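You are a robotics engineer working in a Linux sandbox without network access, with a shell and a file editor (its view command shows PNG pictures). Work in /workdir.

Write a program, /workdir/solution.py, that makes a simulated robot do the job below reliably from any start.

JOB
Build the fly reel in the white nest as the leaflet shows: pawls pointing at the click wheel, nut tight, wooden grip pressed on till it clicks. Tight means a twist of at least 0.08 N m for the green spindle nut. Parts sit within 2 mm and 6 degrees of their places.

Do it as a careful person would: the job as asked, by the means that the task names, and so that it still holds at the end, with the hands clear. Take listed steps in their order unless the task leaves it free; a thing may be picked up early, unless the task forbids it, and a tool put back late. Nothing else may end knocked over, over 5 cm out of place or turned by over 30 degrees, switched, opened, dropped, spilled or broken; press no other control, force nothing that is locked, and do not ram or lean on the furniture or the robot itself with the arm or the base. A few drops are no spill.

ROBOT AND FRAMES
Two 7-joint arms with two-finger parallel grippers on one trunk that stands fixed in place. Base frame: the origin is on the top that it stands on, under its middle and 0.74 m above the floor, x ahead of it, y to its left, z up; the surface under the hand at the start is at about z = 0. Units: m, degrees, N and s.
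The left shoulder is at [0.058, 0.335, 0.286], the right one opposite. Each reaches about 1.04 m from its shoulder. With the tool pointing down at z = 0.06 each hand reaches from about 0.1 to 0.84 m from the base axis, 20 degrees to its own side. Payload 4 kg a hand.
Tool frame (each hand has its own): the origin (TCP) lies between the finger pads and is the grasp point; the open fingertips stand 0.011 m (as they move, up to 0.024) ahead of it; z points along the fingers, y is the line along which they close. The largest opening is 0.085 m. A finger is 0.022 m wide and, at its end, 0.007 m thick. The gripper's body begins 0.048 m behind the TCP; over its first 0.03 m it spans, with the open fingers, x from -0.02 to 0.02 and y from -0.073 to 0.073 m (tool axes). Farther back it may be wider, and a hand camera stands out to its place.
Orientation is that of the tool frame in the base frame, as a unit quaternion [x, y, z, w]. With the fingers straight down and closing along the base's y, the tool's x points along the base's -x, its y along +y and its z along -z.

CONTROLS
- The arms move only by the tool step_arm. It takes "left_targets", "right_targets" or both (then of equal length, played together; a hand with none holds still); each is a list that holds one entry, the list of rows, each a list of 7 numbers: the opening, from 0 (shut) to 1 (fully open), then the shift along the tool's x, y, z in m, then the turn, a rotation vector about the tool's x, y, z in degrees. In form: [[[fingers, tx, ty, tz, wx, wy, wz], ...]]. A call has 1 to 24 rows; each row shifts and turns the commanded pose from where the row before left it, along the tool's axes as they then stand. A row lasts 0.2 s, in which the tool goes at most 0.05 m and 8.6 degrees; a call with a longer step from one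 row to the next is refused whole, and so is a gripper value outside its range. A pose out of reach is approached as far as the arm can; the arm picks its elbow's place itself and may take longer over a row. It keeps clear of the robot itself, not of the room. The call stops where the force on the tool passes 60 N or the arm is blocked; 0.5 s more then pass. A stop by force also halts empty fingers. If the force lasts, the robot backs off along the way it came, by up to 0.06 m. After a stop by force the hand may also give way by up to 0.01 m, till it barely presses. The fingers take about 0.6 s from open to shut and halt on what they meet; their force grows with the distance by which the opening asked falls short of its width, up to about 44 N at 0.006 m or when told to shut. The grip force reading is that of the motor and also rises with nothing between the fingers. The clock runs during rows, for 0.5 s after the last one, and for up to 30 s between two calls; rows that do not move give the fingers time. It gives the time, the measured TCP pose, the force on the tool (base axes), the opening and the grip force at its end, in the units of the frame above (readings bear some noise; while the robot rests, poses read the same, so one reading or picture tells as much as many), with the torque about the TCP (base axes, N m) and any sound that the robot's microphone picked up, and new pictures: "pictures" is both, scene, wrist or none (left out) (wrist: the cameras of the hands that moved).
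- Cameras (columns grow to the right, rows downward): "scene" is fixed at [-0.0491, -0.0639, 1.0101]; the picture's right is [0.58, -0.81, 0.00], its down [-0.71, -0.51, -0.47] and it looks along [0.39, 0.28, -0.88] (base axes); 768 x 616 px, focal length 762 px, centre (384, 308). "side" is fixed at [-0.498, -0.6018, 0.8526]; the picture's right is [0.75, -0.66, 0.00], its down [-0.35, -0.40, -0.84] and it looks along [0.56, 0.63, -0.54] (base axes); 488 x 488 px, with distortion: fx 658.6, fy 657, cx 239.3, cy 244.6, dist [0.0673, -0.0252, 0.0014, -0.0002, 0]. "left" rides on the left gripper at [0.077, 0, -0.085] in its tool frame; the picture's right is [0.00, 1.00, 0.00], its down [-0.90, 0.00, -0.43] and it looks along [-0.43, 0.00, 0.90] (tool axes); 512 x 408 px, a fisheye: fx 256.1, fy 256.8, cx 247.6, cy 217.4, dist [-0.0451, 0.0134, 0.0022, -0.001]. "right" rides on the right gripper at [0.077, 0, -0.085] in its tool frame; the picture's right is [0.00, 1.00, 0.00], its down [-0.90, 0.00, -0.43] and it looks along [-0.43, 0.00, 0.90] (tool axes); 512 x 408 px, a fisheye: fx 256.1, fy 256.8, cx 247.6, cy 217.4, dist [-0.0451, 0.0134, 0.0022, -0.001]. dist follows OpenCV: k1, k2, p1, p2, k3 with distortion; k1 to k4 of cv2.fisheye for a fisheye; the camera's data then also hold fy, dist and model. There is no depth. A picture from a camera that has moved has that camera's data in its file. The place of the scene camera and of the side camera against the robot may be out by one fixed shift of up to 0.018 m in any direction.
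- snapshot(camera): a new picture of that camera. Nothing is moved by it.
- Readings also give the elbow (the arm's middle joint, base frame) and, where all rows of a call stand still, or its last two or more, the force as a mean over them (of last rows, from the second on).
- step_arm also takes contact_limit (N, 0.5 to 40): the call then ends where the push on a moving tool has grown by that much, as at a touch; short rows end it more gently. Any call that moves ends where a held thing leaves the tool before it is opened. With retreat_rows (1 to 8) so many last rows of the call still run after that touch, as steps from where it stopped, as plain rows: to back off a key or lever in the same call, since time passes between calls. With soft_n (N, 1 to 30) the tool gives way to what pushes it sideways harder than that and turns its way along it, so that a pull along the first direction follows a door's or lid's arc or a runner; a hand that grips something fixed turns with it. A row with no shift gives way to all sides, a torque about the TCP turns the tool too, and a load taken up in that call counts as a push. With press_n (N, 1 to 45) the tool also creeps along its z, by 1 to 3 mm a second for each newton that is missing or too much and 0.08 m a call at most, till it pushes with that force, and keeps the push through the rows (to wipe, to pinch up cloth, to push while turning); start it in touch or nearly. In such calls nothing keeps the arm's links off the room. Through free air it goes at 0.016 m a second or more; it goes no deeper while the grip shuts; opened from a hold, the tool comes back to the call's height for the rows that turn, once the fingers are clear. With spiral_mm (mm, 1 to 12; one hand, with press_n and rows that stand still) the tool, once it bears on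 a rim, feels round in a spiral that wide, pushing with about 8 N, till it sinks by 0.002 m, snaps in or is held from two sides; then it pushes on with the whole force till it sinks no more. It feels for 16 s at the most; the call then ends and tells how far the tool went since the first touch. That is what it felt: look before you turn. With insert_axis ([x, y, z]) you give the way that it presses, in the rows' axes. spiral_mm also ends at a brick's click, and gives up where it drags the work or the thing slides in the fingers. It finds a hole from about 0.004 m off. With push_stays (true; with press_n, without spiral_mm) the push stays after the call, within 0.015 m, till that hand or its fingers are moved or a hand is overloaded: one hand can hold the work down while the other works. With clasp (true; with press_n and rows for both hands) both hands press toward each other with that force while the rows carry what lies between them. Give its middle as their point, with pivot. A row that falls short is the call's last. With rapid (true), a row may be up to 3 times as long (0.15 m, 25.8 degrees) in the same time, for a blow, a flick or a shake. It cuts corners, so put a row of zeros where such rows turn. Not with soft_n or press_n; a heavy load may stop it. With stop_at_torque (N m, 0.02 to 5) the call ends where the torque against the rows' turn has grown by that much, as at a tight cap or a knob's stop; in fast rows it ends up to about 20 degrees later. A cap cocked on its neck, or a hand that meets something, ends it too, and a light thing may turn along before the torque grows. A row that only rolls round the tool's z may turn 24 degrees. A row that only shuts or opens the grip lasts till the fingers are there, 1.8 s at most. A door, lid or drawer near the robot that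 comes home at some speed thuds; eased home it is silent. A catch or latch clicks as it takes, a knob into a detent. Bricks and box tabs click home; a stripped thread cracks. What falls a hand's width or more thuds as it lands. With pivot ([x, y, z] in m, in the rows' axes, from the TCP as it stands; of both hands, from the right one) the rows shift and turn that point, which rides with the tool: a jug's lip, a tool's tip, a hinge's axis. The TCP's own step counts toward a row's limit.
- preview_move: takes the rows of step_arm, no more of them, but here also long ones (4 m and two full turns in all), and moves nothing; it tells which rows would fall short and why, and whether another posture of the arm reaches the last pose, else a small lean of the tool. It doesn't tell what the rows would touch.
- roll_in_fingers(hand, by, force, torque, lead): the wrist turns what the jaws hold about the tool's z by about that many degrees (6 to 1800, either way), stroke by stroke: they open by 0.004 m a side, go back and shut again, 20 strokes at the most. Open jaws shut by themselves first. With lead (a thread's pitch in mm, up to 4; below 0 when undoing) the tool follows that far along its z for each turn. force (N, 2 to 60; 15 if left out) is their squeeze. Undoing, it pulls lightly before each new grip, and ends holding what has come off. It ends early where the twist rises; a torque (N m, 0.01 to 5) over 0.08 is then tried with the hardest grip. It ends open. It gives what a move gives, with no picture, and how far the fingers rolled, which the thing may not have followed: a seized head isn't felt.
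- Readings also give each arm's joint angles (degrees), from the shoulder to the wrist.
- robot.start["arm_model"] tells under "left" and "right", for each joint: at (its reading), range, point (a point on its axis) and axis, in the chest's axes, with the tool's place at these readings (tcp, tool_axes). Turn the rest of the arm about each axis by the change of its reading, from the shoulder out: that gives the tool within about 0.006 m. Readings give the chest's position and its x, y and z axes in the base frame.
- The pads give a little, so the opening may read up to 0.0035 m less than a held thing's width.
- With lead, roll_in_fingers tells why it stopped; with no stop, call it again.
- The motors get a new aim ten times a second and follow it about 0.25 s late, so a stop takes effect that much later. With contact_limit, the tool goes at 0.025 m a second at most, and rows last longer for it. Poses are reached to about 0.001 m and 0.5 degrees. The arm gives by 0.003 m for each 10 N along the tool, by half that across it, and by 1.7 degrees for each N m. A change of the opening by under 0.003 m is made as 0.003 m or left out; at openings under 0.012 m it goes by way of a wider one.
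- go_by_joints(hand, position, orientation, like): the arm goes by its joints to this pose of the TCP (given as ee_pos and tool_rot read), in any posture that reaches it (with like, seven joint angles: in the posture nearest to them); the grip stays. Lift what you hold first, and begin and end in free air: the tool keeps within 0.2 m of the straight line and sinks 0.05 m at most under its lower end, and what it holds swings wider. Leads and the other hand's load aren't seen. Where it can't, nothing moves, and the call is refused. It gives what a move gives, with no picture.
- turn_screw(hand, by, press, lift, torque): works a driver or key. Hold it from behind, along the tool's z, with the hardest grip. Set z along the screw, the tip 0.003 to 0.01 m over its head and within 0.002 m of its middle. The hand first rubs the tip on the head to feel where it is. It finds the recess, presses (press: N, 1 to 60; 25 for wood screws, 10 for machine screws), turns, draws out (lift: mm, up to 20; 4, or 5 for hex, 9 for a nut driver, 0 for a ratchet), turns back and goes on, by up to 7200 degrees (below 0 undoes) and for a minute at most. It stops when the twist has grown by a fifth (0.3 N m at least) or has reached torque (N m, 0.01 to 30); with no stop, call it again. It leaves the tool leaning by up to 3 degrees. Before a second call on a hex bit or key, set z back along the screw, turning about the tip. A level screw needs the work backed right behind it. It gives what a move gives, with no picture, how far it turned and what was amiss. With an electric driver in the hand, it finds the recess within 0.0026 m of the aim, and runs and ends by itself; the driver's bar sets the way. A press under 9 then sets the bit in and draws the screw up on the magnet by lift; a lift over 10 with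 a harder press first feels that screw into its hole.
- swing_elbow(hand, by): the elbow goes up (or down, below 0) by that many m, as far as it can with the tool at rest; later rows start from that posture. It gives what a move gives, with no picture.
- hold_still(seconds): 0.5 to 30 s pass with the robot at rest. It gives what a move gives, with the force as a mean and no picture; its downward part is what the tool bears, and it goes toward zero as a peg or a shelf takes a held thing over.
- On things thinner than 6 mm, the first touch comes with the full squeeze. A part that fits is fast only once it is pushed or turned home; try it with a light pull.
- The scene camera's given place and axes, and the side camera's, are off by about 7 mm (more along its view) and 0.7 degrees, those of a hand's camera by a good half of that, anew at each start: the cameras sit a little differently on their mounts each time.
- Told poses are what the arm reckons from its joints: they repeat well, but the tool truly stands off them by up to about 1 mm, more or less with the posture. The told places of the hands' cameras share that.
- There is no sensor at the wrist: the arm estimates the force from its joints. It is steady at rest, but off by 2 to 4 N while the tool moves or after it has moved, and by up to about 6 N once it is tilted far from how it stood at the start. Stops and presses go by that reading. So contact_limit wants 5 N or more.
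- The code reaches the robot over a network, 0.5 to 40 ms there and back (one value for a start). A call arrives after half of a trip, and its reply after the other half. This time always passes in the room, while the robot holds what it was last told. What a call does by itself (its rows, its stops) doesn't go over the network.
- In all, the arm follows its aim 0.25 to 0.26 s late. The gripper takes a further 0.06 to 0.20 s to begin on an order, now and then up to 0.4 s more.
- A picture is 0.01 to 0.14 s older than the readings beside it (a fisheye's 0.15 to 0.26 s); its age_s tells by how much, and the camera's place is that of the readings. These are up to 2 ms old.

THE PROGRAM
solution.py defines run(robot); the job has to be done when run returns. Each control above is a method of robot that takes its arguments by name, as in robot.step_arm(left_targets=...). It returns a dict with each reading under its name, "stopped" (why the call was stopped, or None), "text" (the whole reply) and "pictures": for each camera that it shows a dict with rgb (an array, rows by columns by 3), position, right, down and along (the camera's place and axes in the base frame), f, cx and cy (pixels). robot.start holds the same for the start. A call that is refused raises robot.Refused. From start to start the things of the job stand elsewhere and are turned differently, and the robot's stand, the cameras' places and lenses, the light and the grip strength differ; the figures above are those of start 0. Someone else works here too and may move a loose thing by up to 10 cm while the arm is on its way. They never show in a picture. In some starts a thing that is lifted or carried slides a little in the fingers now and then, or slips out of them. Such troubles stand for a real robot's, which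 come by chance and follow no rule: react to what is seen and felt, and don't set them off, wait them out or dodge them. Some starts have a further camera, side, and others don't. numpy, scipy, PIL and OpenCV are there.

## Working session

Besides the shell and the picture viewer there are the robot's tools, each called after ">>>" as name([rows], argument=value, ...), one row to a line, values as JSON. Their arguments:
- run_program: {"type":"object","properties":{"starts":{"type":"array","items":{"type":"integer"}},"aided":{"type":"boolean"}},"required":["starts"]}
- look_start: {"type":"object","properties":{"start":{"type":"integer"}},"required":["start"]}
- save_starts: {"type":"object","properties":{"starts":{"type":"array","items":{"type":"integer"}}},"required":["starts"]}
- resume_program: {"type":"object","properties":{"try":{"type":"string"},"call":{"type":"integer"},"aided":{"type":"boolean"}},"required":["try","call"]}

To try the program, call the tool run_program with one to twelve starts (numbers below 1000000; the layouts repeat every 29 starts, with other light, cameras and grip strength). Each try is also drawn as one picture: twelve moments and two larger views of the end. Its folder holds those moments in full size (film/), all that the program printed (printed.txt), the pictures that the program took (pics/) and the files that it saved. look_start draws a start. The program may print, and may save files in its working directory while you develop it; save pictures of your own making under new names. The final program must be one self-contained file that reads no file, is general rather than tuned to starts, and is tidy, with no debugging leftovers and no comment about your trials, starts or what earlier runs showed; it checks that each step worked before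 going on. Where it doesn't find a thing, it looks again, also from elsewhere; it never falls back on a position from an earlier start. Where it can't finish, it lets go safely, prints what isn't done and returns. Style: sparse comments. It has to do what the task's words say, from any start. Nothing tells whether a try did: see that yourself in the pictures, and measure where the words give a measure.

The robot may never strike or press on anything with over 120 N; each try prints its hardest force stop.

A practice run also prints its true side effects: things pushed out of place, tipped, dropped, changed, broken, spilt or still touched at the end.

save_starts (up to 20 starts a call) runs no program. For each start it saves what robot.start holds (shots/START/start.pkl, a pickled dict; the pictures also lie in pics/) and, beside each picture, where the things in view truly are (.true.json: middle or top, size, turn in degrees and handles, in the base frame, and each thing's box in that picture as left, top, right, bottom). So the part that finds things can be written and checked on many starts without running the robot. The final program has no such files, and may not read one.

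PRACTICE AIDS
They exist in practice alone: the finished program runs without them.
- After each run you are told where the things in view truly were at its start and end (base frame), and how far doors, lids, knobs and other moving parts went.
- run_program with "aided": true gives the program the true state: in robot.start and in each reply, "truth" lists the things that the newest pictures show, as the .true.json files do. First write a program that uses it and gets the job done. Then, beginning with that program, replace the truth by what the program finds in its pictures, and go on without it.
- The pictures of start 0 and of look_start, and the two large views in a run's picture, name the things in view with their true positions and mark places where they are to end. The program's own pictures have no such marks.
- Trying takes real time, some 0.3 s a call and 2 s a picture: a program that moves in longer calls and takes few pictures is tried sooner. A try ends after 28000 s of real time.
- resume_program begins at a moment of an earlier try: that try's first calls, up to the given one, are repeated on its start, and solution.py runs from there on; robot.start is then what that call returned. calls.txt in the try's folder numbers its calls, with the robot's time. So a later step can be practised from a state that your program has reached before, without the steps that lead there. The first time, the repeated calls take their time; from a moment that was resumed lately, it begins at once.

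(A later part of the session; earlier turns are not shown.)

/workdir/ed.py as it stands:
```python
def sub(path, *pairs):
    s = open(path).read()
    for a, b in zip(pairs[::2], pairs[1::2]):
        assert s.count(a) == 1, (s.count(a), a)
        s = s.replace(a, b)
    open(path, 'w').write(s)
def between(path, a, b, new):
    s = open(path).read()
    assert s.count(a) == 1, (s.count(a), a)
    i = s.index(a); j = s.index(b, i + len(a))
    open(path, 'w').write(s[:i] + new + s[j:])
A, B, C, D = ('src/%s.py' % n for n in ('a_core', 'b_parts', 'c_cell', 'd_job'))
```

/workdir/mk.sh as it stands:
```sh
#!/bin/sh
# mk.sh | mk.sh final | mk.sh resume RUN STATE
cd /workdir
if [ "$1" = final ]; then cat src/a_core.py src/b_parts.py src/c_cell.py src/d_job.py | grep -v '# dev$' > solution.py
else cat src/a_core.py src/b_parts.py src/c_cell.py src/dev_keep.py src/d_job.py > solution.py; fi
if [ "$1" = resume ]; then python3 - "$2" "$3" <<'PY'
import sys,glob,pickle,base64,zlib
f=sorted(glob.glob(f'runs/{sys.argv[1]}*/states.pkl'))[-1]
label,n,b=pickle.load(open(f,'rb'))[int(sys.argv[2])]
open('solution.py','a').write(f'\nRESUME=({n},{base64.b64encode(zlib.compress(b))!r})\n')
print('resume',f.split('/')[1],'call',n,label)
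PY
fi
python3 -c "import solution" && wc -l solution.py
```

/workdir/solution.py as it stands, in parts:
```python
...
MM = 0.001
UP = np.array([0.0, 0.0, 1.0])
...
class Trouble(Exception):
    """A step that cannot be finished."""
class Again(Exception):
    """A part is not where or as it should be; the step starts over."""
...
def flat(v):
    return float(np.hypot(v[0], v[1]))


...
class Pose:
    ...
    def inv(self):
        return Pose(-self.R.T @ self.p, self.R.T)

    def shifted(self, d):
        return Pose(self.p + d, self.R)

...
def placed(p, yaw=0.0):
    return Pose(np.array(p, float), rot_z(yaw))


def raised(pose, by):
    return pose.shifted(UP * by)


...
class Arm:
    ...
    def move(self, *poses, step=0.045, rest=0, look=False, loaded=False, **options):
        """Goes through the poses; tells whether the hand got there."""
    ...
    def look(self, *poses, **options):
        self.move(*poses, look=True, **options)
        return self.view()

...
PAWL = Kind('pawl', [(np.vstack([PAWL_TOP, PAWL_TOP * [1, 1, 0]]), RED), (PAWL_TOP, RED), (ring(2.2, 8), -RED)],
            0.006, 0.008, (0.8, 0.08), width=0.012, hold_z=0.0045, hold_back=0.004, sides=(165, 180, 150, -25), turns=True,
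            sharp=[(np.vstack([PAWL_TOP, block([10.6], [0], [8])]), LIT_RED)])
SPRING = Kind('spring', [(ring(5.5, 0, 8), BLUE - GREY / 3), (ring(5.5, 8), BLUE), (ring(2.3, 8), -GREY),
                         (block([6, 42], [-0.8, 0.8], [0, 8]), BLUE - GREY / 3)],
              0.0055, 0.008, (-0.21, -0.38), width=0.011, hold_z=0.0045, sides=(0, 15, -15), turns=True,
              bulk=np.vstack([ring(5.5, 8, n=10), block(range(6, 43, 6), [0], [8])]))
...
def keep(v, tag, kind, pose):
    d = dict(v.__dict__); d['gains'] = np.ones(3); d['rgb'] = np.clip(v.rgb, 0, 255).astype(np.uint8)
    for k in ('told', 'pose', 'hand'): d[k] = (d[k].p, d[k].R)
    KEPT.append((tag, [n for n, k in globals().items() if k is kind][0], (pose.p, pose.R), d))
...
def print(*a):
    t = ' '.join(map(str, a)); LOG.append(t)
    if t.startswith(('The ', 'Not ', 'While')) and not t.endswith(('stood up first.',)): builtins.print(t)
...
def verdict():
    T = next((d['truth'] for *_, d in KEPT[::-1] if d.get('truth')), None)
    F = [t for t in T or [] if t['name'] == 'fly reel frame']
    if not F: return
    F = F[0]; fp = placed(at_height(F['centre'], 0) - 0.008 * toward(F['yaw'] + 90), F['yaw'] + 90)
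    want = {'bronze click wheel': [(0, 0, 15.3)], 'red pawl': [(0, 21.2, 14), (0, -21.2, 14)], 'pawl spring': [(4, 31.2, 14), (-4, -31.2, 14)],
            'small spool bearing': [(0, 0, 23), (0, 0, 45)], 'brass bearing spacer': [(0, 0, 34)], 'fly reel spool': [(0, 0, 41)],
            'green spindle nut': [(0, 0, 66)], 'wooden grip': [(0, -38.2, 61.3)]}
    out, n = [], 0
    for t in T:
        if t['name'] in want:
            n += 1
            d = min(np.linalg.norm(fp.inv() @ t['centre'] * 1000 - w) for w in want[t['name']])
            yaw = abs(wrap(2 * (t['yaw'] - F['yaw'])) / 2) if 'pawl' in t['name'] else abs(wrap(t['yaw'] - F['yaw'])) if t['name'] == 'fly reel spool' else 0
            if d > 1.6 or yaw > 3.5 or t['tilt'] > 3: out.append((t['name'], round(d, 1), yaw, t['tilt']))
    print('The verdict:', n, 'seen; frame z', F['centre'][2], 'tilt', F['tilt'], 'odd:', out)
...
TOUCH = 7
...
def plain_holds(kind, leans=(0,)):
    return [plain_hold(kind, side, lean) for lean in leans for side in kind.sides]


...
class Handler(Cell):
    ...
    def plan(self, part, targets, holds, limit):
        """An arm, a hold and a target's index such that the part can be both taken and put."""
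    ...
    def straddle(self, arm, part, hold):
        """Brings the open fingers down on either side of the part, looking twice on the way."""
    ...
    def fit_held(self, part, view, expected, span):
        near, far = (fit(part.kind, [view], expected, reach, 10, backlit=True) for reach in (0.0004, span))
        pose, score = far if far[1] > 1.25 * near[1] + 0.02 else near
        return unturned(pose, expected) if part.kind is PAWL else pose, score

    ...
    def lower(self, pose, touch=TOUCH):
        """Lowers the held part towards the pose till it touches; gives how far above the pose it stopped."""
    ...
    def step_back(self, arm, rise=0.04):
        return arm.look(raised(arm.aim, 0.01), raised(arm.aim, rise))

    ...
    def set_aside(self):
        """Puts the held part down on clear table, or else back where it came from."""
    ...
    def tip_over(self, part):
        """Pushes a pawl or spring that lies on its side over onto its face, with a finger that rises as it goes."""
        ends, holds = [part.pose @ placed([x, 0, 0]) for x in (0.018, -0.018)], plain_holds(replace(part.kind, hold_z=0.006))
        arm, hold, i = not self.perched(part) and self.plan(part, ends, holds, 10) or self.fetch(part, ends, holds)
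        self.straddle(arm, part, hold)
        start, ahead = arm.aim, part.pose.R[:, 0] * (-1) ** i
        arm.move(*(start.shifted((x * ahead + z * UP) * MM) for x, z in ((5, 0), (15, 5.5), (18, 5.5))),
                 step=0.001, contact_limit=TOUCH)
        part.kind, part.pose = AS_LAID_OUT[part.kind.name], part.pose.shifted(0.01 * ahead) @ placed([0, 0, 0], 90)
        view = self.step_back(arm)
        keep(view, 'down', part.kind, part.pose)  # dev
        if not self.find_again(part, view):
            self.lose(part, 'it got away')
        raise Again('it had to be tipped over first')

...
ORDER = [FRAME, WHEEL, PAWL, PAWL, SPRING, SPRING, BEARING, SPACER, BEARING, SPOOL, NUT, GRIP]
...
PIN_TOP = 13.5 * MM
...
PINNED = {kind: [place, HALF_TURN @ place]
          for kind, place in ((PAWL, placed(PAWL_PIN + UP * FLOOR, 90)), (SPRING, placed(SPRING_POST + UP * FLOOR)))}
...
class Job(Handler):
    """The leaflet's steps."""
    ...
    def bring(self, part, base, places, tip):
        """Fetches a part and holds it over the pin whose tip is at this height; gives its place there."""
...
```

```bash
cd /workdir && cat src/c_cell.py
```

```text
def hand_boxes(opening):
    """Middles and half sizes of boxes round the fingers, their links, the body, the wrist and the camera."""
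    w, tip = opening / 2, tip_reach(opening)
    spans = [((-0.02, 0.02), (-0.073, 0.073), (-0.08, -0.048)), ((-0.045, 0.045), (-0.045, 0.045), (-0.3, -0.075)),
             ((0.03, 0.1), (-0.03, 0.03), (-0.12, -0.07))]
    for s, (half, thick, back, front) in itertools.product((1, -1), (
            (0.011, 0.0075, 0.014, 0), (0.0135, 0.02, 0.04, 0.014), (0.02, 0.04, 0.072, 0.04))):
        spans.append(((-half, half), (s * w, s * (w + thick)), (tip - back, tip - front)))
    return np.mean(spans, axis=2), np.ptp(spans, axis=2) / 2


def hand_gaps(pose, opening, points):
    """For the points near the hand, their distance from each of its boxes."""
    near = pose.inv() @ points[np.linalg.norm(points - pose @ [0, 0, -0.1], axis=1) < 0.22]
    middles, halves = hand_boxes(opening)
    return np.linalg.norm(np.maximum(np.abs(near[:, None] - middles) - halves, 0), axis=2)


def between_fingers(pose, opening, points):
    x, y, z = (pose.inv() @ points).T
    return bool(((np.abs(x) < 0.011) & (np.abs(y) < opening / 2) & (z < tip_reach(opening))).any())


def overhead(pose, z):
    """The pose taken up to this height, past the bar on the camera mast's foot."""
    p = at_height(pose.p, z)
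    if abs(p[1]) < 0.08:
        p[0] = max(p[0], 0.12)
    return Pose(p, pose.R)


def steep(p, like):
    """A hand pose at p, turned like the other but hardly leaning."""
    az, lean, _ = hand_angles(like)
    return hand_pose(p, az, np.clip(lean, -15, 15))


def surroundings():
    """Points where the leaflets and the neighbouring kits may be, in the nest's axes; denser where it is likelier."""
    slopes = ((165, range(-210, 211, 15), 15), (165, (-280, -245, 245, 280), 35),
              (160, range(-500, -329, 15), 15), (115, range(340, 501, 15), 15))
    leaflets = [block([foot + z / 2], across, [z]) for foot, across, step in slopes for z in range(0, 280, step)]
    kits = [block(range(-240, 160, 15), range(-490, -410, 15), range(40, 201, 20)),
            block(range(-50, 130, 15), range(-400, -329, 14), [15]),
            block(range(-160, 70, 10), range(372, 500, 15), [25]), block(range(-300, -180, 15), range(365, 500, 15), [45])]
    return np.vstack(leaflets + kits)


class Cell:
    """Both arms and what is known of the table."""

    def __init__(self, robot):
        self.robot = robot
        self.arms = [Arm(robot, 'right'), Arm(robot, 'left')]
        self.posts = [arm.shoulder for arm in self.arms] + [np.array([0.015, 0, 0])]
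        self.nest = None
        self.parts = []
        self.built = []
        self.fallen = set()
        self.mirages = []
        self.fixed = self.around = None

    def set_nest(self, nest):
        along = range(-69, 70, 6)
        plate = [block(along, [-67, 67], [4]), block([-69, 69], along, [4])] + [ring(3, 12, at=peg, n=6) for peg in PEGS / MM]
        columns = [ring(55, *range(20, 360, 20), at=arm.shoulder[:2] / MM, n=20) for arm in self.arms]
        mast = [ring(48, 5, 20, 38, n=40), block(range(-3, 68, 7), range(-28, 29, 7), [82, 100]), ring(22, *range(120, 360, 20), n=10)]
        self.nest, self.fixed, self.around = nest, np.vstack([nest @ np.vstack(plate)] + columns + mast), nest @ surroundings()

    def obstacles(self, but=None):
        return np.vstack([self.fixed] + [part.pose @ part.kind.bulk for part in self.parts + self.built if part is not but])

    def awkward(self, arm, pose, opening, points):
        """A cost that grows as the hand at this pose nears things or the end of the wrist's turn."""
        if min(arm.slack(pose), arm.slack(overhead(pose, TRAVEL_Z))) < 0:
            return math.inf
        sure, likely = (hand_gaps(pose, opening, cloud) for cloud in (points, self.around))
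        wanted = np.array([0.015] * 3 + [0.005, 0.007, 0.01] * 2)
        tight = (1 - np.vstack([sure, likely]) / wanted).max(initial=0.0)
        hits = 20 * (sure < MM).any() + 2 * math.sqrt((likely < MM).any(1).sum())
        strain = max(0, abs(arm.twist(pose)) - 135) / 15 + max(0, 0.05 - arm.slack(pose)) * 30
        return 5 * tight + hits + strain

    def open_spot(self, arm, p):
        """The nearest place where the hand can turn right round."""
        spots = plan_grid(at_height(p, 0), 0.3, 0.01).reshape(-1, 3)
        reach = np.linalg.norm((spots - arm.shoulder)[:, :2], axis=1)
        good = (reach > 0.27) & (np.hypot(reach, p[2] + WRIST - arm.shoulder[2]) < 0.69) & (spots[:, 0] > 0.15)
        for post in self.posts:
            good &= np.linalg.norm((spots - post)[:, :2], axis=1) > 0.2
        if self.nest and p[2] < 0.3:
            u, v, _ = (self.nest.inv() @ spots).T
            good &= (u < 0.08) & (np.abs(v) < 0.27)
        cost = np.linalg.norm((spots - p)[:, :2], axis=1) + ~good
        return at_height(spots[cost.argmin()], p[2])

    def route(self, arm, goal, height=TRAVEL_Z, start=None):
        """Up, out into the open, round with the hand nearly upright, and over to the goal."""
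        fresh = start is None
        start = start or arm.aim
        top = max(height, goal.p[2])
        way = [overhead(start, max(height, start.p[2]))]
        out = self.open_spot(arm, way[0].p)
        spot = self.open_spot(arm, at_height(out, max(top, out[2])))
        turns = arm.turning(steep(spot, start), steep(goal.p, goal), fresh)
        if len(turns) > 1 or np.trace(start.R.T @ goal.R) < 2.9 or flat(goal.p - start.p) > 0.1:
            entry = self.open_spot(arm, at_height(goal.p, top))
            middle = self.open_spot(arm, (spot + entry) / 2)
            way += [steep(out, start), steep(spot, start), *turns, steep(middle, goal), steep(entry, goal)]
        way += [overhead(goal, top), goal]
        return [b for a, b in zip([start] + way, way)
                if b is goal or np.linalg.norm(a.p - b.p) > 0.002 or np.trace(a.R.T @ b.R) < 2.9999]

    def stand_by(self, arm, bearing=-50, height=TRAVEL_Z):
        """To a high pose, this far round to the arm's own side, where it can sort out its posture."""
        goal = hand_pose(at_height(arm.shoulder + 0.5 * toward(bearing * arm.sign), 0.35), (bearing + 45) * arm.sign)
        there = arm.move(*self.route(arm, goal, height))
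        for back in (0.0, 0.1, 0.2):
            if not there and arm.pose.p[2] < 0.3:
                homeward = at_height(arm.pose.p, max(height, arm.pose.p[2])) + [0.05, back * arm.sign, 0]
                arm.move(steep(self.open_spot(arm, homeward), arm.aim))
                there = arm.move(*self.route(arm, goal, height))
        if (not there or arm.cramped) and arm.pose.p[2] > 0.3:
            arm.unwind(goal)

    def park(self, arm):
        if not arm.parked:
            self.stand_by(arm, 70)
            arm.parked = True

    def use(self, arm):
        for other in self.arms:
            if other is not arm:
                self.park(other)
        if arm.parked or arm.wrist_over or abs(arm.joints[0]) > 130:
            self.stand_by(arm)
        if arm.nest:
            # The two arms reckon the nest's place a little differently.
            for part in self.built:
                part.pose = arm.nest @ self.nest.inv() @ part.pose
            self.nest = arm.nest

    def travel(self, arm, goal, height=TRAVEL_Z):
        """Goes to the goal, from a fresh posture if need be, and looks."""
        if not arm.move(*self.route(arm, goal, height), look=True):
            self.stand_by(arm, height=height)
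            if not arm.move(*self.route(arm, goal, height), look=True):
                raise Again('the hand did not get there')
        return arm.view()

    def look_from(self, arm, goal):
        if arm.slack(goal) < 0:
            return None
        way = self.route(arm, goal)
        return arm.look(*way) if arm.can_follow(way) else None

    def seek_nest(self):
        for arm, y in itertools.product(self.arms, (0.12, -0.05, 0.25)):
            self.use(arm)
            view = self.look_from(arm, hand_pose([0.33, y, 0.3], 180))
            self.nest = view and find_nest(view)
            if self.nest:
                return
        raise Trouble('the white nest was not found')

    def calibrate(self, arm):
        self.use(arm)
        spot = self.open_spot(arm, at_height(self.nest.p, 0.1))
        ahead = heading(spot - arm.shoulder)
        views = []
        for extra in (0.0, 0.05):
            for twist, y, lean in ((140, 0, 0), (70, 0.06, 0), (0, 0, 0), (0, -0.06, 0), (-70, 0, -20), (-140, 0, 0)):
                p = self.open_spot(arm, spot + [0, y, abs(y) + extra])
                view = self.look_from(arm, hand_pose(p, ahead - arm.sign * twist, lean))
                views += [view] if view else []
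            fits = [fit_mount(views, placed(self.nest.p, self.nest.yaw + k)) for k in (0, 90)]
            fits = [fit for fit in fits if fit]
            if fits and min(fit[2] for fit in fits) < 0.7:
                break
        else:
            raise Trouble(f'the {arm.side} camera could not be set on the nest')
        arm.fix, nest, _ = min(fits, key=lambda fit: fit[2])
        for view in views:
            view.pose = nudged(view.told, arm.fix)
        arm.nest = max((placed(nest.p, wrap(nest.yaw + k)) for k in (0, 180)), key=lambda n: peg_shade(views, n))
        face = arm.nest @ plan_grid(UP * PLATE_TOP, 0.04, 0.004)
        white = np.median([np.median(view.sample(face), axis=(0, 1)) for view in views], axis=0)
        arm.gains = np.array([200.0, 200.0, 190.0]) / white
        self.set_nest(arm.nest)
        print(arm.side, 'fix', arm.fix[:3] * 1000, np.degrees(arm.fix[3:]), 'nest', arm.nest.p, arm.nest.yaw, min(f[2] for f in fits), len(views))  # dev

    def look_over(self, arm, p, height=0.22, lean=0.0, azimuths=(180, 140, 220, 90, 270)):
        self.use(arm)
        arm.opening = 0.085
        for az in azimuths:
            goal = hand_pose(at_height(p, height), az, lean)
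            view = abs(arm.twist(goal)) < 160 and self.look_from(arm, goal)
            if view:
                return view
        return None

    def overviews(self, arm, **options):
        for v, u in ((-0.2, 0.07), (-0.2, -0.1), (0.0, -0.1), (0.0, 0.07), (0.2, 0.07), (0.2, -0.1)):
            p = self.nest @ [u, v, 0]
            if (p[1] > 0.24) == (arm.side == 'left'):
                p[0] = max(p[0], 0.3 if arm.side == 'left' else 0.25)
                view = self.look_over(arm, p, lean=0 if u > 0 else -20, **options)
                if view:
                    yield view

    def level(self, p):
        """The height of what a part would lie on at this place."""
        for part in self.built[::-1]:
            if part.kind in (FRAME, SPOOL) and flat(p - part.pose.p) < part.kind.radius:
                return part.pose.p[2] + (FLOOR if part.kind is FRAME else SPOOL.top)
        u, v, _ = self.nest.inv() @ p
        return PLATE_TOP if abs(u) < 0.069 and abs(v) < 0.067 else 0.0

    def perched(self, part):
        return part.pose.p[2] > self.level(part.pose.p) + 2 * MM

    def may_lie_at(self, p):
        u, v, _ = self.nest.inv() @ p
        return (u < 0.165 and abs(v) < 0.39 and abs(self.level(p) - p[2]) < 2 * MM
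                and min(flat(p - post) for post in self.posts) > 0.04)

    def outlying(self, part):
        return abs((self.nest.inv() @ part.pose.p)[1]) > 0.315

    def mistaken(self, part):
        return sum(old.kind.name == part.kind.name and flat(old.pose.p - part.pose.p) < 0.02 for old in self.mirages)

    def doubt(self, part):
        odd = self.outlying(part) + self.mistaken(part) + (part.kind is LYING_BEARING)
        return 0.3 * odd + 0.1 * (part.kind in FALLEN) - part.score

    def is_free(self, part, others):
        """Whether the sighting is not just a screw, one of the others or a fitted part that looks like it."""
        screws = [Part(SCREW, placed(p)) for p in self.nest @ SCREWS if part.kind not in (FRAME, SPOOL)]
        alike = [other for other in self.built + screws
                 if other.kind.name == part.kind.name or not {other.kind.name, part.kind.name} & {PAWL.name, SPRING.name}]
        return not any(overlap(other, part) for other in others + alike
                       if other.kind not in (FRAME, SPOOL) or part.pose.p[2] < other.pose.p[2] + 2 * MM)

    def sightings(self, kind, view, centre, half):
        kind = AS_LAID_OUT[kind.name]
        fallen = [other for other in FALLEN if other.name == kind.name and kind.name in self.fallen]
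        spots = []
        for posture in [kind] + fallen:
            spots += spot(posture, view, at_height(centre, 0), half)
            for z in {PLATE_TOP, self.level(self.nest.p)} if kind.name in self.fallen else []:
                spots += [p for p in spot(posture, view, at_height(self.nest.p, z), 0.08) if flat(p - centre) < half]
        found = [replace(identify(kind, view, p, fallen), slant=(view.pose.p - p) / (view.pose.p[2] - p[2] - kind.top))
                 for p in spots if self.may_lie_at(p)]
        return [part for part in found if part.kind is not RUSTY and part.score > part.kind.least
                and not (part.kind in fallen and self.outlying(part))]

    def take_stock(self, views, needed):
        """Picks the best sighting for each part that is needed, the large and the brightly coloured ones first."""
        self.parts = []
        for kind in sorted(dict.fromkeys(needed), key=lambda kind: (kind in (GRIP, BEARING), -kind.radius)):
            found = [part for view in views for part in self.sightings(kind, view, view.pose.p, 0.26)]
            chosen = []
            for part in sorted(found, key=self.doubt):
                if len(chosen) < needed.count(kind) and self.is_free(part, self.parts + chosen):
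                    chosen.append(replace(part, pose=perch(part, views)) if part.pose.p[2] else part)
            self.parts += chosen
        print('stock', len(self.parts), '/', len(needed), [(part.kind.name[:4], *np.round(part.pose.p * 1000).astype(int).tolist(), round(part.score, 2)) for part in self.parts])  # dev

    def survey(self, needed):
        """Looks the table over for the needed parts, from other places too until the first of them is seen."""
        views = []
        for height, azimuths in ((0.22, (180, 140, 220, 90, 270)), (0.15, (120, 240, 60, 300)), (0.17, (0, 300, 60, 240))):
            for arm in sorted(self.arms, key=lambda arm: arm.parked):
                if not arm.nest:
                    self.calibrate(arm)
                views += self.overviews(arm, height=height, azimuths=azimuths)
            self.take_stock(views, needed)
            for view in views[-6:] if self.built or self.fallen else []: keep(view, 'survey', FRAME, self.nest)  # dev
            doubts = [self.doubt(part) for part in self.parts if part.kind.name == needed[0].name]
            if len(doubts) == needed.count(needed[0]) and max(doubts) < -0.3:
                return
            self.fallen.add(needed[0].name)
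        if not doubts:
            raise Trouble(f'no {needed[0].name} is to be seen')

    def find_again(self, part, view, shaded=False):
        """Updates the part's pose from a picture, also if it has been moved; tells whether it was seen."""
        there = Part(part.kind, *fit(part.kind, [view], part.pose, 0.004, 180 if part.kind is PAWL else 12))
        sure = there.score > part.kind.least + 0.1
        found = [there] if there.score > part.kind.least * (0.5 if shaded else 0.8) else []
        fallen = part.kind.name in self.fallen and not self.perched(part)
        if fallen or not sure or part.kind in (FRAME, SPOOL, LYING_GRIP) and not self.perched(part):
            others = [other for other in self.parts if other is not part]
            sighted = [seen for seen in self.sightings(part.kind, view, part.pose.p, 0.014 if sure else 0.14)
                       if self.is_free(seen, others)]
            found = sighted if fallen and sighted else found + sighted
        if found:
            best = max(found, key=lambda seen: seen.score - 2 * flat(seen.pose.p - part.pose.p))
            print('  seen', (best.pose.p - part.pose.p)[:2] * 1000, round(wrap(best.pose.yaw - part.pose.yaw), 1), round(best.score, 2))  # dev
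            if best.kind in ALIKE_BOTH_WAYS and abs(wrap(best.pose.yaw - part.pose.yaw)) > 90:
                best.pose = best.pose @ HALF_TURN
            if best.kind is SPOOL:
                best.pose = pin_side(view, best.pose)
            if best.kind is PAWL:
                best.pose = unturned(best.pose, part.pose) if shaded else polish(PAWL, view, best.pose)
            part.kind, part.pose = best.kind, best.pose
        return bool(found)
```

```bash
cd /workdir && cat > x_tip.py <<'EOF'
ORDER[6:]=[]
VAR=[(0.0075,0,[(5,0),(16,4.5),(23,4.5)]),
     (0.0075,0,[(5,0),(16,4.5),(23,4.5)]),
     (0.0075,0,[(5,0),(8,1.2),(11,2.4),(14,3.6),(16,4.5),(19,4.5),(23,4.5)]),
     (0.0075,0,[(5,0),(8,1.2),(11,2.4),(14,3.6),(16,4.5),(19,4.5),(23,4.5)])]
def tip_over(self, part):
    if not VAR: raise Trouble('end')
    z0,y0,path=VAR.pop(0)
    ends, holds = [part.pose @ placed([x, 0, 0]) for x in (0.023, -0.023)], plain_holds(replace(part.kind, hold_z=z0,hold_y=y0))
    arm, hold, i = self.plan(part, ends, holds, 10)
    self.straddle(arm, part, hold); part.failed.clear()
    start, ahead = arm.aim, part.pose.R[:, 0] * (-1) ** i
    out=[]
    for chunk in ([[p] for p in path] if len(path)>3 else [path]):
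        v=arm.look(*[start.shifted((x * ahead + z * UP) * MM) for x,z in chunk],step=0.001); keep(v,'tip',part.kind,part.pose)
        t=min((t for t in v.truth if t['name']=='pawl spring'),key=lambda t:flat(np.array(t['centre'])-part.pose.p))
        out.append((round(float((v.hand.p-start.p)@ahead)*1000,1),round(float(v.hand.p[2])*1000-24,1),t['yaw'],t['tilt']))
    print('The tip',out)
    self.step_back(arm); self.parts=[]
    raise Again('x first')
Job.tip_over=tip_over
EOF
./mk.sh resume 073_start108 2 && cat x_tip.py >> solution.py; ls runs | tail -12
```

```text
resume 073_start108 call 169 spring
1793 solution.py
065_start113
065_start114
065_start115
066_start115
067_start109
068_start109
069_start101
070_start108
071_start108
072_start108
073_start108
074_start108
```

>>> resume_program(try="073_start108", call=169, aided=true)

```text
start 108: the program ran to its end; ended at 734 s after 127 calls; force stops 0; side effects: none; picture: runs/075_start108/film.png
truly, at the start (base frame, m): fly reel frame middle [0.394, 0.43, 0.031], turned 151.0 degrees; bronze click wheel middle [0.167, -0.003, 0.004], turned 32.0 degrees; red pawl middle [0.341, 0.082, 0.004], turned -21.0 degrees; pawl spring middle [0.452, 0.157, 0.004], turned -171.0 degrees; small spool bearing middle [0.17, 0.422, 0.004], turned -125.0 degrees; red pawl middle [0.095, -0.007, 0.004], turned 22.0 degrees; pawl spring middle [0.222, 0.067, 0.004], turned 172.0 degrees; small spool bearing middle [0.285, 0.358, 0.004], turned -8.0 degrees; brass bearing spacer middle [0.265, -0.004, 0.007], turned -121.0 degrees; fly reel spool middle [0.401, -0.024, 0.02], turned 110.0 degrees; green spindle nut middle [0.201, 0.128, 0.007], turned 4.0 degrees; wooden grip middle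 [0.244, 0.159, 0.007], turned 17.0 degrees; knurled rotor nut middle [0.365, -0.157, 0.007], turned -91.0 degrees; rusty bearing middle [0.295, -0.156, 0.006], turned -91.0 degrees; fly reel leaflet middle [0.602, 0.186, 0.133], turned -91.0 degrees; winged drag nut middle [0.415, -0.207, 0.01], turned -91.0 degrees
truly, at the end (base frame, m): fly reel frame middle [0.337, 0.188, 0.037], turned -90.0 degrees; bronze click wheel middle [0.329, 0.188, 0.016], turned 76.0 degrees; red pawl middle [0.329, 0.209, 0.014], turned 91.0 degrees; pawl spring middle [0.326, 0.157, 0.014], turned 90.0 degrees; small spool bearing middle [0.17, 0.422, 0.004], turned -125.0 degrees; red pawl middle [0.329, 0.167, 0.014], turned -91.0 degrees; pawl spring middle [0.333, 0.219, 0.014], turned -91.0 degrees; small spool bearing middle [0.285, 0.358, 0.004], turned -8.0 degrees; brass bearing spacer middle [0.265, -0.004, 0.007], turned -121.0 degrees; fly reel spool middle [0.401, -0.024, 0.02], turned 110.0 degrees; green spindle nut middle [0.201, 0.128, 0.007], turned 4.0 degrees; wooden grip middle [0.244, 0.159, 0.007], turned 17.0 degrees; gear brush middle [0.105, 0.882, 0.045], turned -91.0 degrees; pink swab carton middle [0.104, 0.748, 0.031], turned -91.0 degrees; yellow grease jar middle [0.104, 0.823, 0.021], turned -91.0 degrees; green cleaner flask middle [0.105, 0.938, 0.04], turned -91.0 degrees
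The tip [(22.8, 12.5, 77.0, 180)]
The spring once more: x first.
The tip [(23.0, 12.2, -141.0, 90)]
The spring once more: x first.
The tip [(5.1, 7.6, -141.0, 90), (7.3, 8.4, -140.0, 90), (11.5, 9.9, 150.0, 109), (14.1, 10.8, 142.0, 121), (15.9, 11.9, 141.0, 125), (18.8, 11.8, 132.0, 180), (22.9, 11.8, 132.0, 180)]
The spring once more: x first.
The fly reel is built.
The verdict: 11 seen; frame z 0.037 tilt 0 odd: [('red pawl', np.float64(0.2), 1.0, 180), ('pawl spring', np.float64(1.0), 0.0, 180), ('small spool bearing', np.float64(283.5), 0, 0), ('red pawl', np.float64(0.2), 1.0, 180), ('pawl spring', np.float64(0.2), 1.0, 180), ('small spool bearing', np.float64(176.6), 0, 0), ('brass bearing spacer', np.float64(204.2), 0, 0), ('fly reel spool', np.float64(224.9), 160.0, 0), ('green spindle nut', np.float64(153.2), 0, 0), ('wooden grip', np.float64(101.3), 0, 86)]
```

```bash
cd /workdir && python3 - <<'EOF'
from ed import *
sub(D, """for x in (0.018, -0.018)], plain_holds(replace(part.kind, hold_z=0.006))""", """for x in (0.022, -0.022)], plain_holds(replace(part.kind, hold_z=0.007))""",
"""        arm.move(*(start.shifted((x * ahead + z * UP) * MM) for x, z in ((5, 0), (15, 5.5), (18, 5.5))),
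                 step=0.001, contact_limit=TOUCH)
""", """        for x, z in ((5, 0), (8, 1.4), (11, 2.8), (14, 4.1), (16, 5), (19, 5), (22, 5)):
            if not arm.move(start.shifted((x * ahead + z * UP) * MM), step=0.001, rest=2, contact_limit=TOUCH):
                break
""", "part.pose.shifted(0.01 * ahead)", "part.pose.shifted(0.015 * ahead)")
EOF
./mk.sh resume 065_start108 2 && cat x_lay.py >> solution.py
```

```text
resume 065_start108 call 72 pawl
1794 solution.py
```

>>> resume_program(try="065_start108", call=72, aided=true)

```text
start 108: the program ran to its end; ended at 500 s after 135 calls; force stops 0; side effects: none; picture: runs/076_start108/film.png
truly, at the start (base frame, m): fly reel frame middle [0.394, 0.43, 0.031], turned 151.0 degrees; bronze click wheel middle [0.167, -0.003, 0.004], turned 32.0 degrees; red pawl middle [0.341, 0.082, 0.004], turned -21.0 degrees; pawl spring middle [0.452, 0.157, 0.004], turned -171.0 degrees; small spool bearing middle [0.17, 0.422, 0.004], turned -125.0 degrees; red pawl middle [0.095, -0.007, 0.004], turned 22.0 degrees; pawl spring middle [0.222, 0.067, 0.004], turned 172.0 degrees; small spool bearing middle [0.285, 0.358, 0.004], turned -8.0 degrees; brass bearing spacer middle [0.265, -0.004, 0.007], turned -121.0 degrees; fly reel spool middle [0.401, -0.024, 0.02], turned 110.0 degrees; green spindle nut middle [0.201, 0.128, 0.007], turned 4.0 degrees; wooden grip middle [0.244, 0.159, 0.007], turned 17.0 degrees; knurled rotor nut middle [0.365, -0.157, 0.007], turned -91.0 degrees; rusty bearing middle [0.295, -0.156, 0.006], turned -91.0 degrees; fly reel leaflet middle [0.602, 0.186, 0.133], turned -91.0 degrees; winged drag nut middle [0.415, -0.207, 0.01], turned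 -91.0 degrees
truly, at the end (base frame, m): fly reel frame middle [0.337, 0.188, 0.037], turned -89.0 degrees; bronze click wheel middle [0.329, 0.187, 0.016], turned 78.0 degrees; red pawl middle [0.329, 0.209, 0.014], turned 92.0 degrees; pawl spring middle [0.41, 0.412, 0.004], turned -92.0 degrees; small spool bearing middle [0.17, 0.422, 0.004], turned -125.0 degrees; red pawl middle [0.326, 0.156, 0.017], turned 0.0 degrees; pawl spring middle [0.353, 0.463, 0.004], turned 124.0 degrees; small spool bearing middle [0.285, 0.358, 0.004], turned -8.0 degrees; brass bearing spacer middle [0.265, -0.004, 0.007], turned -121.0 degrees; fly reel spool middle [0.401, -0.024, 0.02], turned 110.0 degrees; green spindle nut middle [0.201, 0.128, 0.007], turned 4.0 degrees; wooden grip middle [0.244, 0.159, 0.007], turned 17.0 degrees; orange wax stick middle [0.175, 0.902, 0.028], turned -91.0 degrees; gear brush middle [0.105, 0.882, 0.045], turned -91.0 degrees; pink swab carton middle [0.104, 0.748, 0.031], turned -91.0 degrees; yellow grease jar middle [0.104, 0.823, 0.021], turned -91.0 degrees
The lay: [('red pawl', 180)]
The lay: [('red pawl', 180)]
The lay: [('pawl spring', 0)]
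The lay: [('pawl spring', 180)]
The pawl once more: it is not on its pin.
The pawl once more: it seemed to lie out of reach.
Not done: the pawl lies out of reach. Still to fit: pawl, spring, spring
The verdict: 11 seen; frame z 0.037 tilt 0 odd: [('red pawl', np.float64(0.4), 1.0, 180), ('pawl spring', np.float64(208.1), 3.0, 0), ('small spool bearing', np.float64(283.7), 0, 0), ('red pawl', np.float64(11.6), 89.0, 90), ('pawl spring', np.float64(244.9), 33.0, 180), ('small spool bearing', np.float64(176.8), 0, 0), ('brass bearing spacer', np.float64(204.0), 0, 0), ('fly reel spool', np.float64(224.7), 161.0, 0), ('green spindle nut', np.float64(153.1), 0, 0), ('wooden grip', np.float64(101.9), 0, 86)]
```

```bash
cd /workdir && grep -v -E 'preview|push' runs/076_start108/log.txt | tail -45 | cut -c1-220; cat kv.py
```

```text
  seen [0.12 0.1 ] 0.9 0.57
  seen [ 0.02 -0.16] -0.5 0.39
  down [-0.01 -0.28 -0.38] False [ 0.2  0.1 -0.3]
  closed 0.0475 0.28 [-0.23  0.72  0.2 ] -0.3
  lowered [-0.26  0.   11.32] True [ 0.2 -0.6  1.2] 
The lay: [('pawl spring', 0)]
plan spring left [-8. 35. -0.] [120. -43.   0.] [18.25  3.23 25.08] 48 0.4 [-76.  68. -61. 102.  20.  58. 103.]
  seen [-0.31 -0.7 ] -0.2 0.6
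  seen [ 0.56 -0.32] -0.5 0.51
  down [-0.    0.23  0.22] False [-1.1  0.   1.1]
  closed 0.0475 0.43 [-0.13 -0.41 -0.68] 0.3
  lowered [-0.03 -0.33 11.26] True [-0.3 -0.5  3.3] 
The lay: [('pawl spring', 180)]
== state 0 pawl call 124
stock 4 / 4 [('pawl', 316, 47, 0, 0.64), ('pawl', 248, -43, 0, 0.63), ('spri', 338, 453, 0, 0.53), ('spri', 392, 413, 0, 0.5)]
plan pawl right [-38.  -0.  -0.] [89. -0. -0.] [-4.   0.  26.7] 12 3.8 [ 36.  61. -70.  49.  56.  96.  98.]
  seen [-0.13 -0.03] 6.9 0.63
  seen [ 0.09 -0.14] 2.5 0.43
  down [-0.14 -0.7   0.4 ] False [0.2 0.8 0.3]
  closed 0.0121 0.25 [ 0.21  0.45 -0.45] -0.0
  carried 0.0121 0.25 [ 0.75  0.   -0.  ] 0.0
  base [-0.08 -0.59] 0.0 0.23
  lowered [ 0.28 -0.49 -0.54] False [ 0.5  1.2 -0.4] 
  base [-0.7 -0. ] 0.45 0.24
  placed [-0.22  0.42] 0.7 0.73
== state 1 pawl call 154
plan pawl right [-40.  -0.  -0.] [270.  -0.  -0.] [-4.   0.  26.7] 12 4.5 [ 40.  65. -61.  64.  54.  77.  -5.]
  seen [ 0.22 -0.24] 1.8 0.62
  seen [-0.24  0.31] 1.5 0.44
  down [-0.18 -0.58 -0.2 ] False [-0.8  0.7 -0.5]
  closed 0.0121 0.23 [-0.08 -0.05 -0.26] -0.1
  carried 0.0121 0.23 [0.35 0.3  0.  ] 0.0
  base [-0.13  0.39] -0.38 0.21
  lowered [ 0.19 -0.54 -0.47] False [0.3 1.9 0.8] 
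  base [ 1.38 -0.46] 1.56 0.28
  placed [-6.13  3.12] -25.1 0.45
The pawl once more: it is not on its pin.
== state 2 pawl call 167
stock 3 / 3 [('pawl', 328, 156, 10, 0.81), ('spri', 338, 453, 0, 0.57), ('spri', 392, 413, 0, 0.51)]
The pawl once more: it seemed to lie out of reach.
== state 3 pawl call 187
   unwound [-59.2, 27.4, 19.7, 63.5, -8.8, 90.6, -38.5]
stock 3 / 3 [('pawl', 325, 156, 10, 0.83), ('spri', 338, 454, 0, 0.56), ('spri', 392, 413, 0, 0.53)]
Not done: the pawl lies out of reach. Still to fit: pawl, spring, spring
The verdict: 11 seen; frame z 0.037 tilt 0 odd: [('red pawl', np.float64(0.4), 1.0, 180), ('pawl spring', np.float64(208.1), 3.0, 0), ('small spool bearing', np.float64(283.7), 0, 0), ('red pawl', np.float64(11.6), 89.0,
from dv import *
def kept(run):
    f=sorted(glob.glob(f'/workdir/runs/{run}*/kept.pkl'))[-1]
    return [(tag,getattr(S,k,None),S.Pose(*p),mkview(d)) for tag,k,p,d in pickle.load(open(f,'rb'))]
if __name__=='__main__':
    K=kept(sys.argv[1]); a=int(sys.argv[2]) if len(sys.argv)>2 else 0; b=int(sys.argv[3]) if len(sys.argv)>3 else a+30
    tags=sys.argv[4].split(',') if len(sys.argv)>4 else None
    ims=[]
    for i,(tag,k,p,v) in enumerate(K):
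        if a<=i<b and (not tags or tag in tags):
            ims.append(draw(k,v,p,*((240,1) if k.radius>0.02 else (120,2) if k is S.SPRING else (80,3)),f'{i} {tag} {k.name}'))
    print(len(K)); save('a',tile(ims,6))
```

```bash
cd /workdir && python3 kv.py 076 18 42
```

```text
44
```

View /workdir/v/a.png

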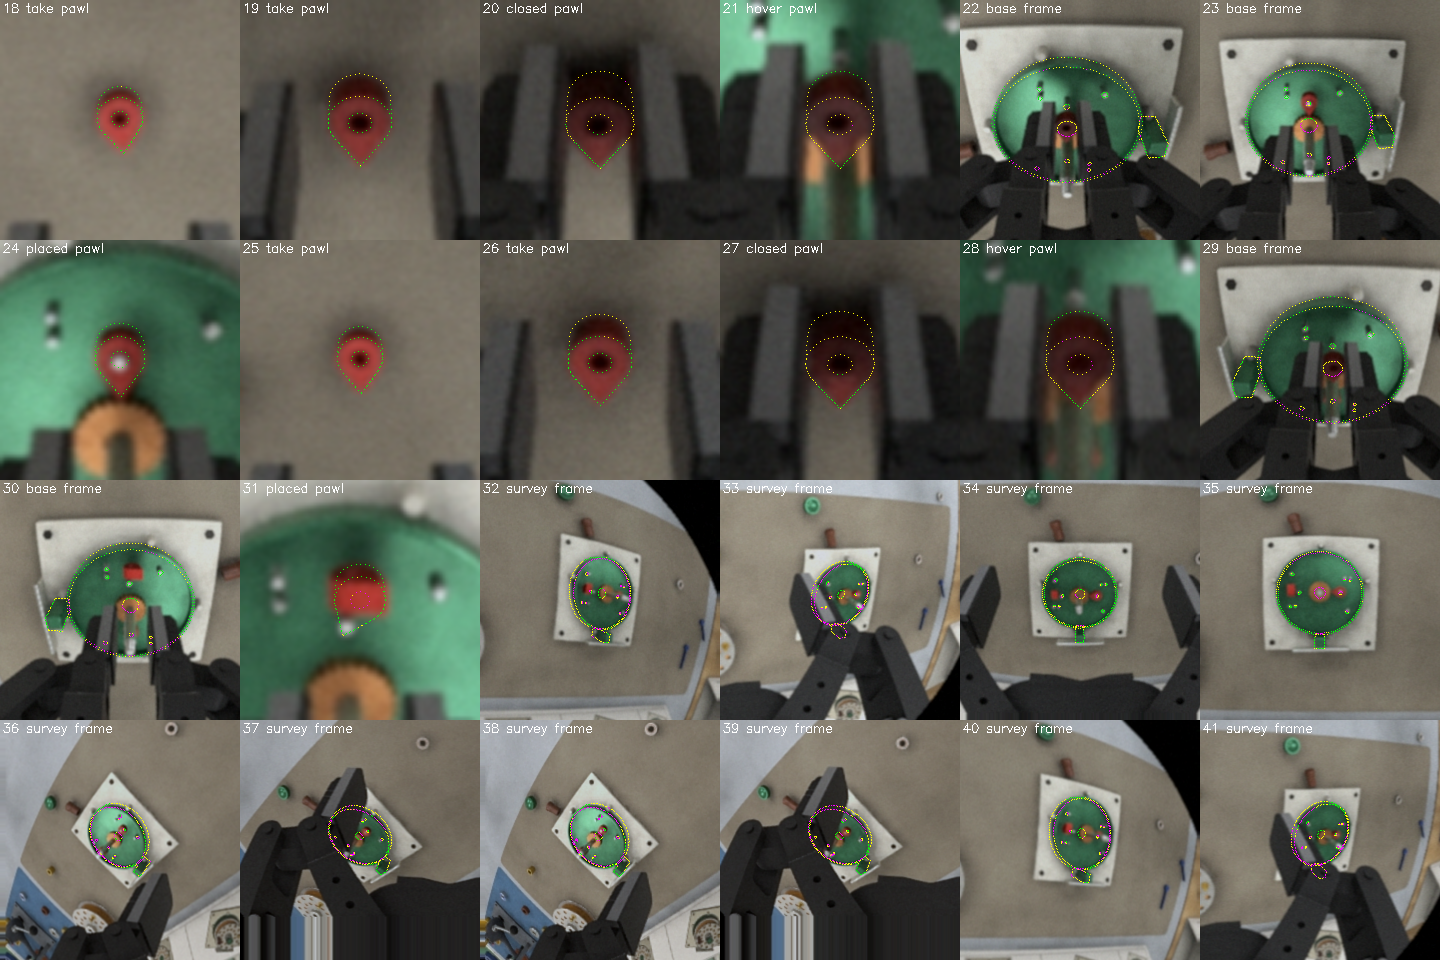

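```bash
cd /workdir && cat > x_miss.py <<'EOF'
ORDER[6:]=[]
OFFS=[(0,0),(-2,0),(2,0),(0,2),(0,0),(-3.2,0)]
def put_on_pin(self, part):
    frame = self.built[0]
    places = [place for place in PINNED[part.kind] if all(flat((frame.pose @ place).p - other.pose.p) > 0.005 for other in self.built)]
    place = self.bring(part, frame, places, PIN_TOP)
    arm = self.grasp.arm; held=self.grasp.held
    n=len(self.built)
    for off in OFFS[:5]+[[(-3.3,0),(3.3,0),(-3.5,0),(3.5,0)][n-2]]:
        seat = frame.pose @ place @ placed([off[0]*MM,off[1]*MM,0])
        high=self.lower(raised(seat,0.0005 if part.kind is PAWL else 0.002))
        v=arm.look(loaded=True)
        pose,score=self.fit_held(part,v,v.hand@held,0.003); keep(v,'seated',part.kind,pose)
        t=min((t for t in v.truth if 'pawl' in t['name']),key=lambda t:flat(np.array(t['centre'])-seat@[0.018*(part.kind is SPRING),0,0]))
        print('The miss',part.kind.name,off,round(high*1000,1),round(score,2),round(part.score,2),((v.hand@held).inv()@pose).p*1000,t['tilt'])
        arm.move(raised(seat,0.02)@held.inv(),step=0.004)
        if t['tilt']>20: break
    try: self.set_aside()
    except Again as why: print('The aside',why)
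    self.parts=[p for p in self.parts if p is not part]; self.mirages+= [part]*2
    self.parts.append(part); part.pose=placed([0.7,0.5,0])
Job.put_on_pin=put_on_pin
EOF
./mk.sh resume 065_start108 2 && cat x_miss.py >> solution.py
```

```text
resume 065_start108 call 72 pawl
1794 solution.py
```

>>> resume_program(try="065_start108", call=72, aided=true)

```text
start 108: the program ran to its end; ended at 399 s after 159 calls; force stops 0; side effects: none; picture: runs/077_start108/film.png
truly, at the start (base frame, m): fly reel frame middle [0.394, 0.43, 0.031], turned 151.0 degrees; bronze click wheel middle [0.167, -0.003, 0.004], turned 32.0 degrees; red pawl middle [0.341, 0.082, 0.004], turned -21.0 degrees; pawl spring middle [0.452, 0.157, 0.004], turned -171.0 degrees; small spool bearing middle [0.17, 0.422, 0.004], turned -125.0 degrees; red pawl middle [0.095, -0.007, 0.004], turned 22.0 degrees; pawl spring middle [0.222, 0.067, 0.004], turned 172.0 degrees; small spool bearing middle [0.285, 0.358, 0.004], turned -8.0 degrees; brass bearing spacer middle [0.265, -0.004, 0.007], turned -121.0 degrees; fly reel spool middle [0.401, -0.024, 0.02], turned 110.0 degrees; green spindle nut middle [0.201, 0.128, 0.007], turned 4.0 degrees; wooden grip middle [0.244, 0.159, 0.007], turned 17.0 degrees; knurled rotor nut middle [0.365, -0.157, 0.007], turned -91.0 degrees; rusty bearing middle [0.295, -0.156, 0.006], turned -91.0 degrees; fly reel leaflet middle [0.602, 0.186, 0.133], turned -91.0 degrees; winged drag nut middle [0.415, -0.207, 0.01], turned -91.0 degrees
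truly, at the end (base frame, m): fly reel frame middle [0.336, 0.189, 0.037], turned -91.0 degrees; bronze click wheel middle [0.328, 0.189, 0.016], turned 75.0 degrees; red pawl middle [0.34, 0.07, 0.004], turned -90.0 degrees; pawl spring middle [0.327, 0.053, 0.004], turned -90.0 degrees; small spool bearing middle [0.17, 0.422, 0.004], turned -125.0 degrees; red pawl middle [0.339, 0.066, 0.012], turned 61.0 degrees; pawl spring middle [0.328, 0.054, 0.012], turned -90.0 degrees; small spool bearing middle [0.285, 0.358, 0.004], turned -8.0 degrees; brass bearing spacer middle [0.265, -0.004, 0.007], turned -121.0 degrees; fly reel spool middle [0.401, -0.024, 0.02], turned 110.0 degrees; green spindle nut middle [0.201, 0.128, 0.007], turned 4.0 degrees; wooden grip middle [0.244, 0.159, 0.007], turned 17.0 degrees; gear brush middle [0.105, 0.882, 0.045], turned -91.0 degrees; pink swab carton middle [0.104, 0.748, 0.031], turned -91.0 degrees; yellow grease jar middle [0.104, 0.823, 0.021], turned -91.0 degrees; green cleaner flask middle [0.105, 0.938, 0.04], turned -91.0 degrees
The miss pawl (0, 0) -0.5 0.29 0.23 [ 0.17  0.03 -0.  ] 0
The miss pawl (-2, 0) 10.1 0.24 0.23 [ 0.03 -0.03  0.  ] 0
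The miss pawl (2, 0) 8.8 0.24 0.23 [-0.18  0.22  0.  ] 0
The miss pawl (0, 2) 9.9 0.26 0.23 [-0.05 -0.1   0.  ] 0
The miss pawl (0, 0) 8.6 0.23 0.23 [0.08 0.2  0.  ] 0
The miss pawl (-3.3, 0) 10.0 0.27 0.23 [ 0.1  -0.23  0.  ] 1
The miss pawl (0, 0) 0.5 0.27 0.14 [-0.08 -0.31  0.  ] 0
The miss pawl (-2, 0) 8.7 0.25 0.14 [-0.06 -0.03 -0.  ] 1
The miss pawl (2, 0) 10.2 0.22 0.14 [ 0.07 -0.23  0.  ] 1
The miss pawl (0, 2) 10.1 0.24 0.14 [ 0.03 -0.35  0.  ] 1
The miss pawl (0, 0) 0.2 0.25 0.14 [-0.08 -0.28  0.  ] 1
The miss pawl (3.3, 0) 10.2 0.26 0.14 [-0.15 -0.17  0.  ] 0
The miss spring (0, 0) 1.1 0.55 0.5 [-0.54 -0.11  0.  ] 0
The miss spring (-2, 0) 1.0 0.56 0.5 [-0.55 -0.12  0.  ] 0
The miss spring (2, 0) 8.4 0.66 0.5 [-0.28  0.02  0.  ] 0
The miss spring (0, 2) 8.5 0.68 0.5 [-0.29 -0.02  0.  ] 0
The miss spring (0, 0) 8.2 0.64 0.5 [-0.05  0.23  0.  ] 1
The miss spring (-3.5, 0) 8.4 0.62 0.5 [-0.11  0.2   0.  ] 1
The miss spring (0, 0) 1.6 0.53 0.5 [-0.56 -0.29  0.  ] 0
The miss spring (-2, 0) 8.3 0.62 0.5 [-0.05  0.13  0.  ] 0
The miss spring (2, 0) 8.4 0.63 0.5 [-0.12  0.09  0.  ] 0
The miss spring (0, 2) 8.3 0.65 0.5 [-0.15  0.17  0.  ] 0
The miss spring (0, 0) 1.4 0.54 0.5 [-0.49 -0.25 -0.  ] 0
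The miss spring (3.5, 0) 8.4 0.64 0.5 [-0.15  0.08  0.  ] 0
The fly reel is built.
The verdict: 11 seen; frame z 0.037 tilt 0 odd: [('red pawl', np.float64(99.2), 1.0, 0), ('pawl spring', np.float64(105.5), 1.0, 0), ('small spool bearing', np.float64(282.0), 0, 0), ('red pawl', np.float64(102.6), 28.0, 0), ('pawl spring', np.float64(104.1), 1.0, 0), ('small spool bearing', np.float64(175.3), 0, 0), ('brass bearing spacer', np.float64(204.9), 0, 0), ('fly reel spool', np.float64(226.3), 159.0, 0), ('green spindle nut', np.float64(152.8), 0, 0), ('wooden grip', np.float64(99.8), 0, 86)]
```

```bash
cd /workdir && python3 - <<'EOF'
from ed import *
sub('x_miss.py', "if t['tilt']>20: break", "if 20<t['tilt']<160: break", "OFFS=[(0,0),(-2,0),(2,0),(0,2),(0,0),(-3.2,0)]", "OFFS=[(0,0),(-1.2,0),(1.2,0),(-2,0),(2,0)]",
"0.0005 if part.kind is PAWL else 0.002))", "0.0025 if part.kind is PAWL else 0.004))",
"    self.parts.append(part); part.pose=placed([0.7,0.5,0])", "    self.parts.append(part)")
EOF
./mk.sh resume 076_start108 0 && cat x_miss.py >> solution.py
```

```text
resume 076_start108 call 124 pawl
1794 solution.py
```

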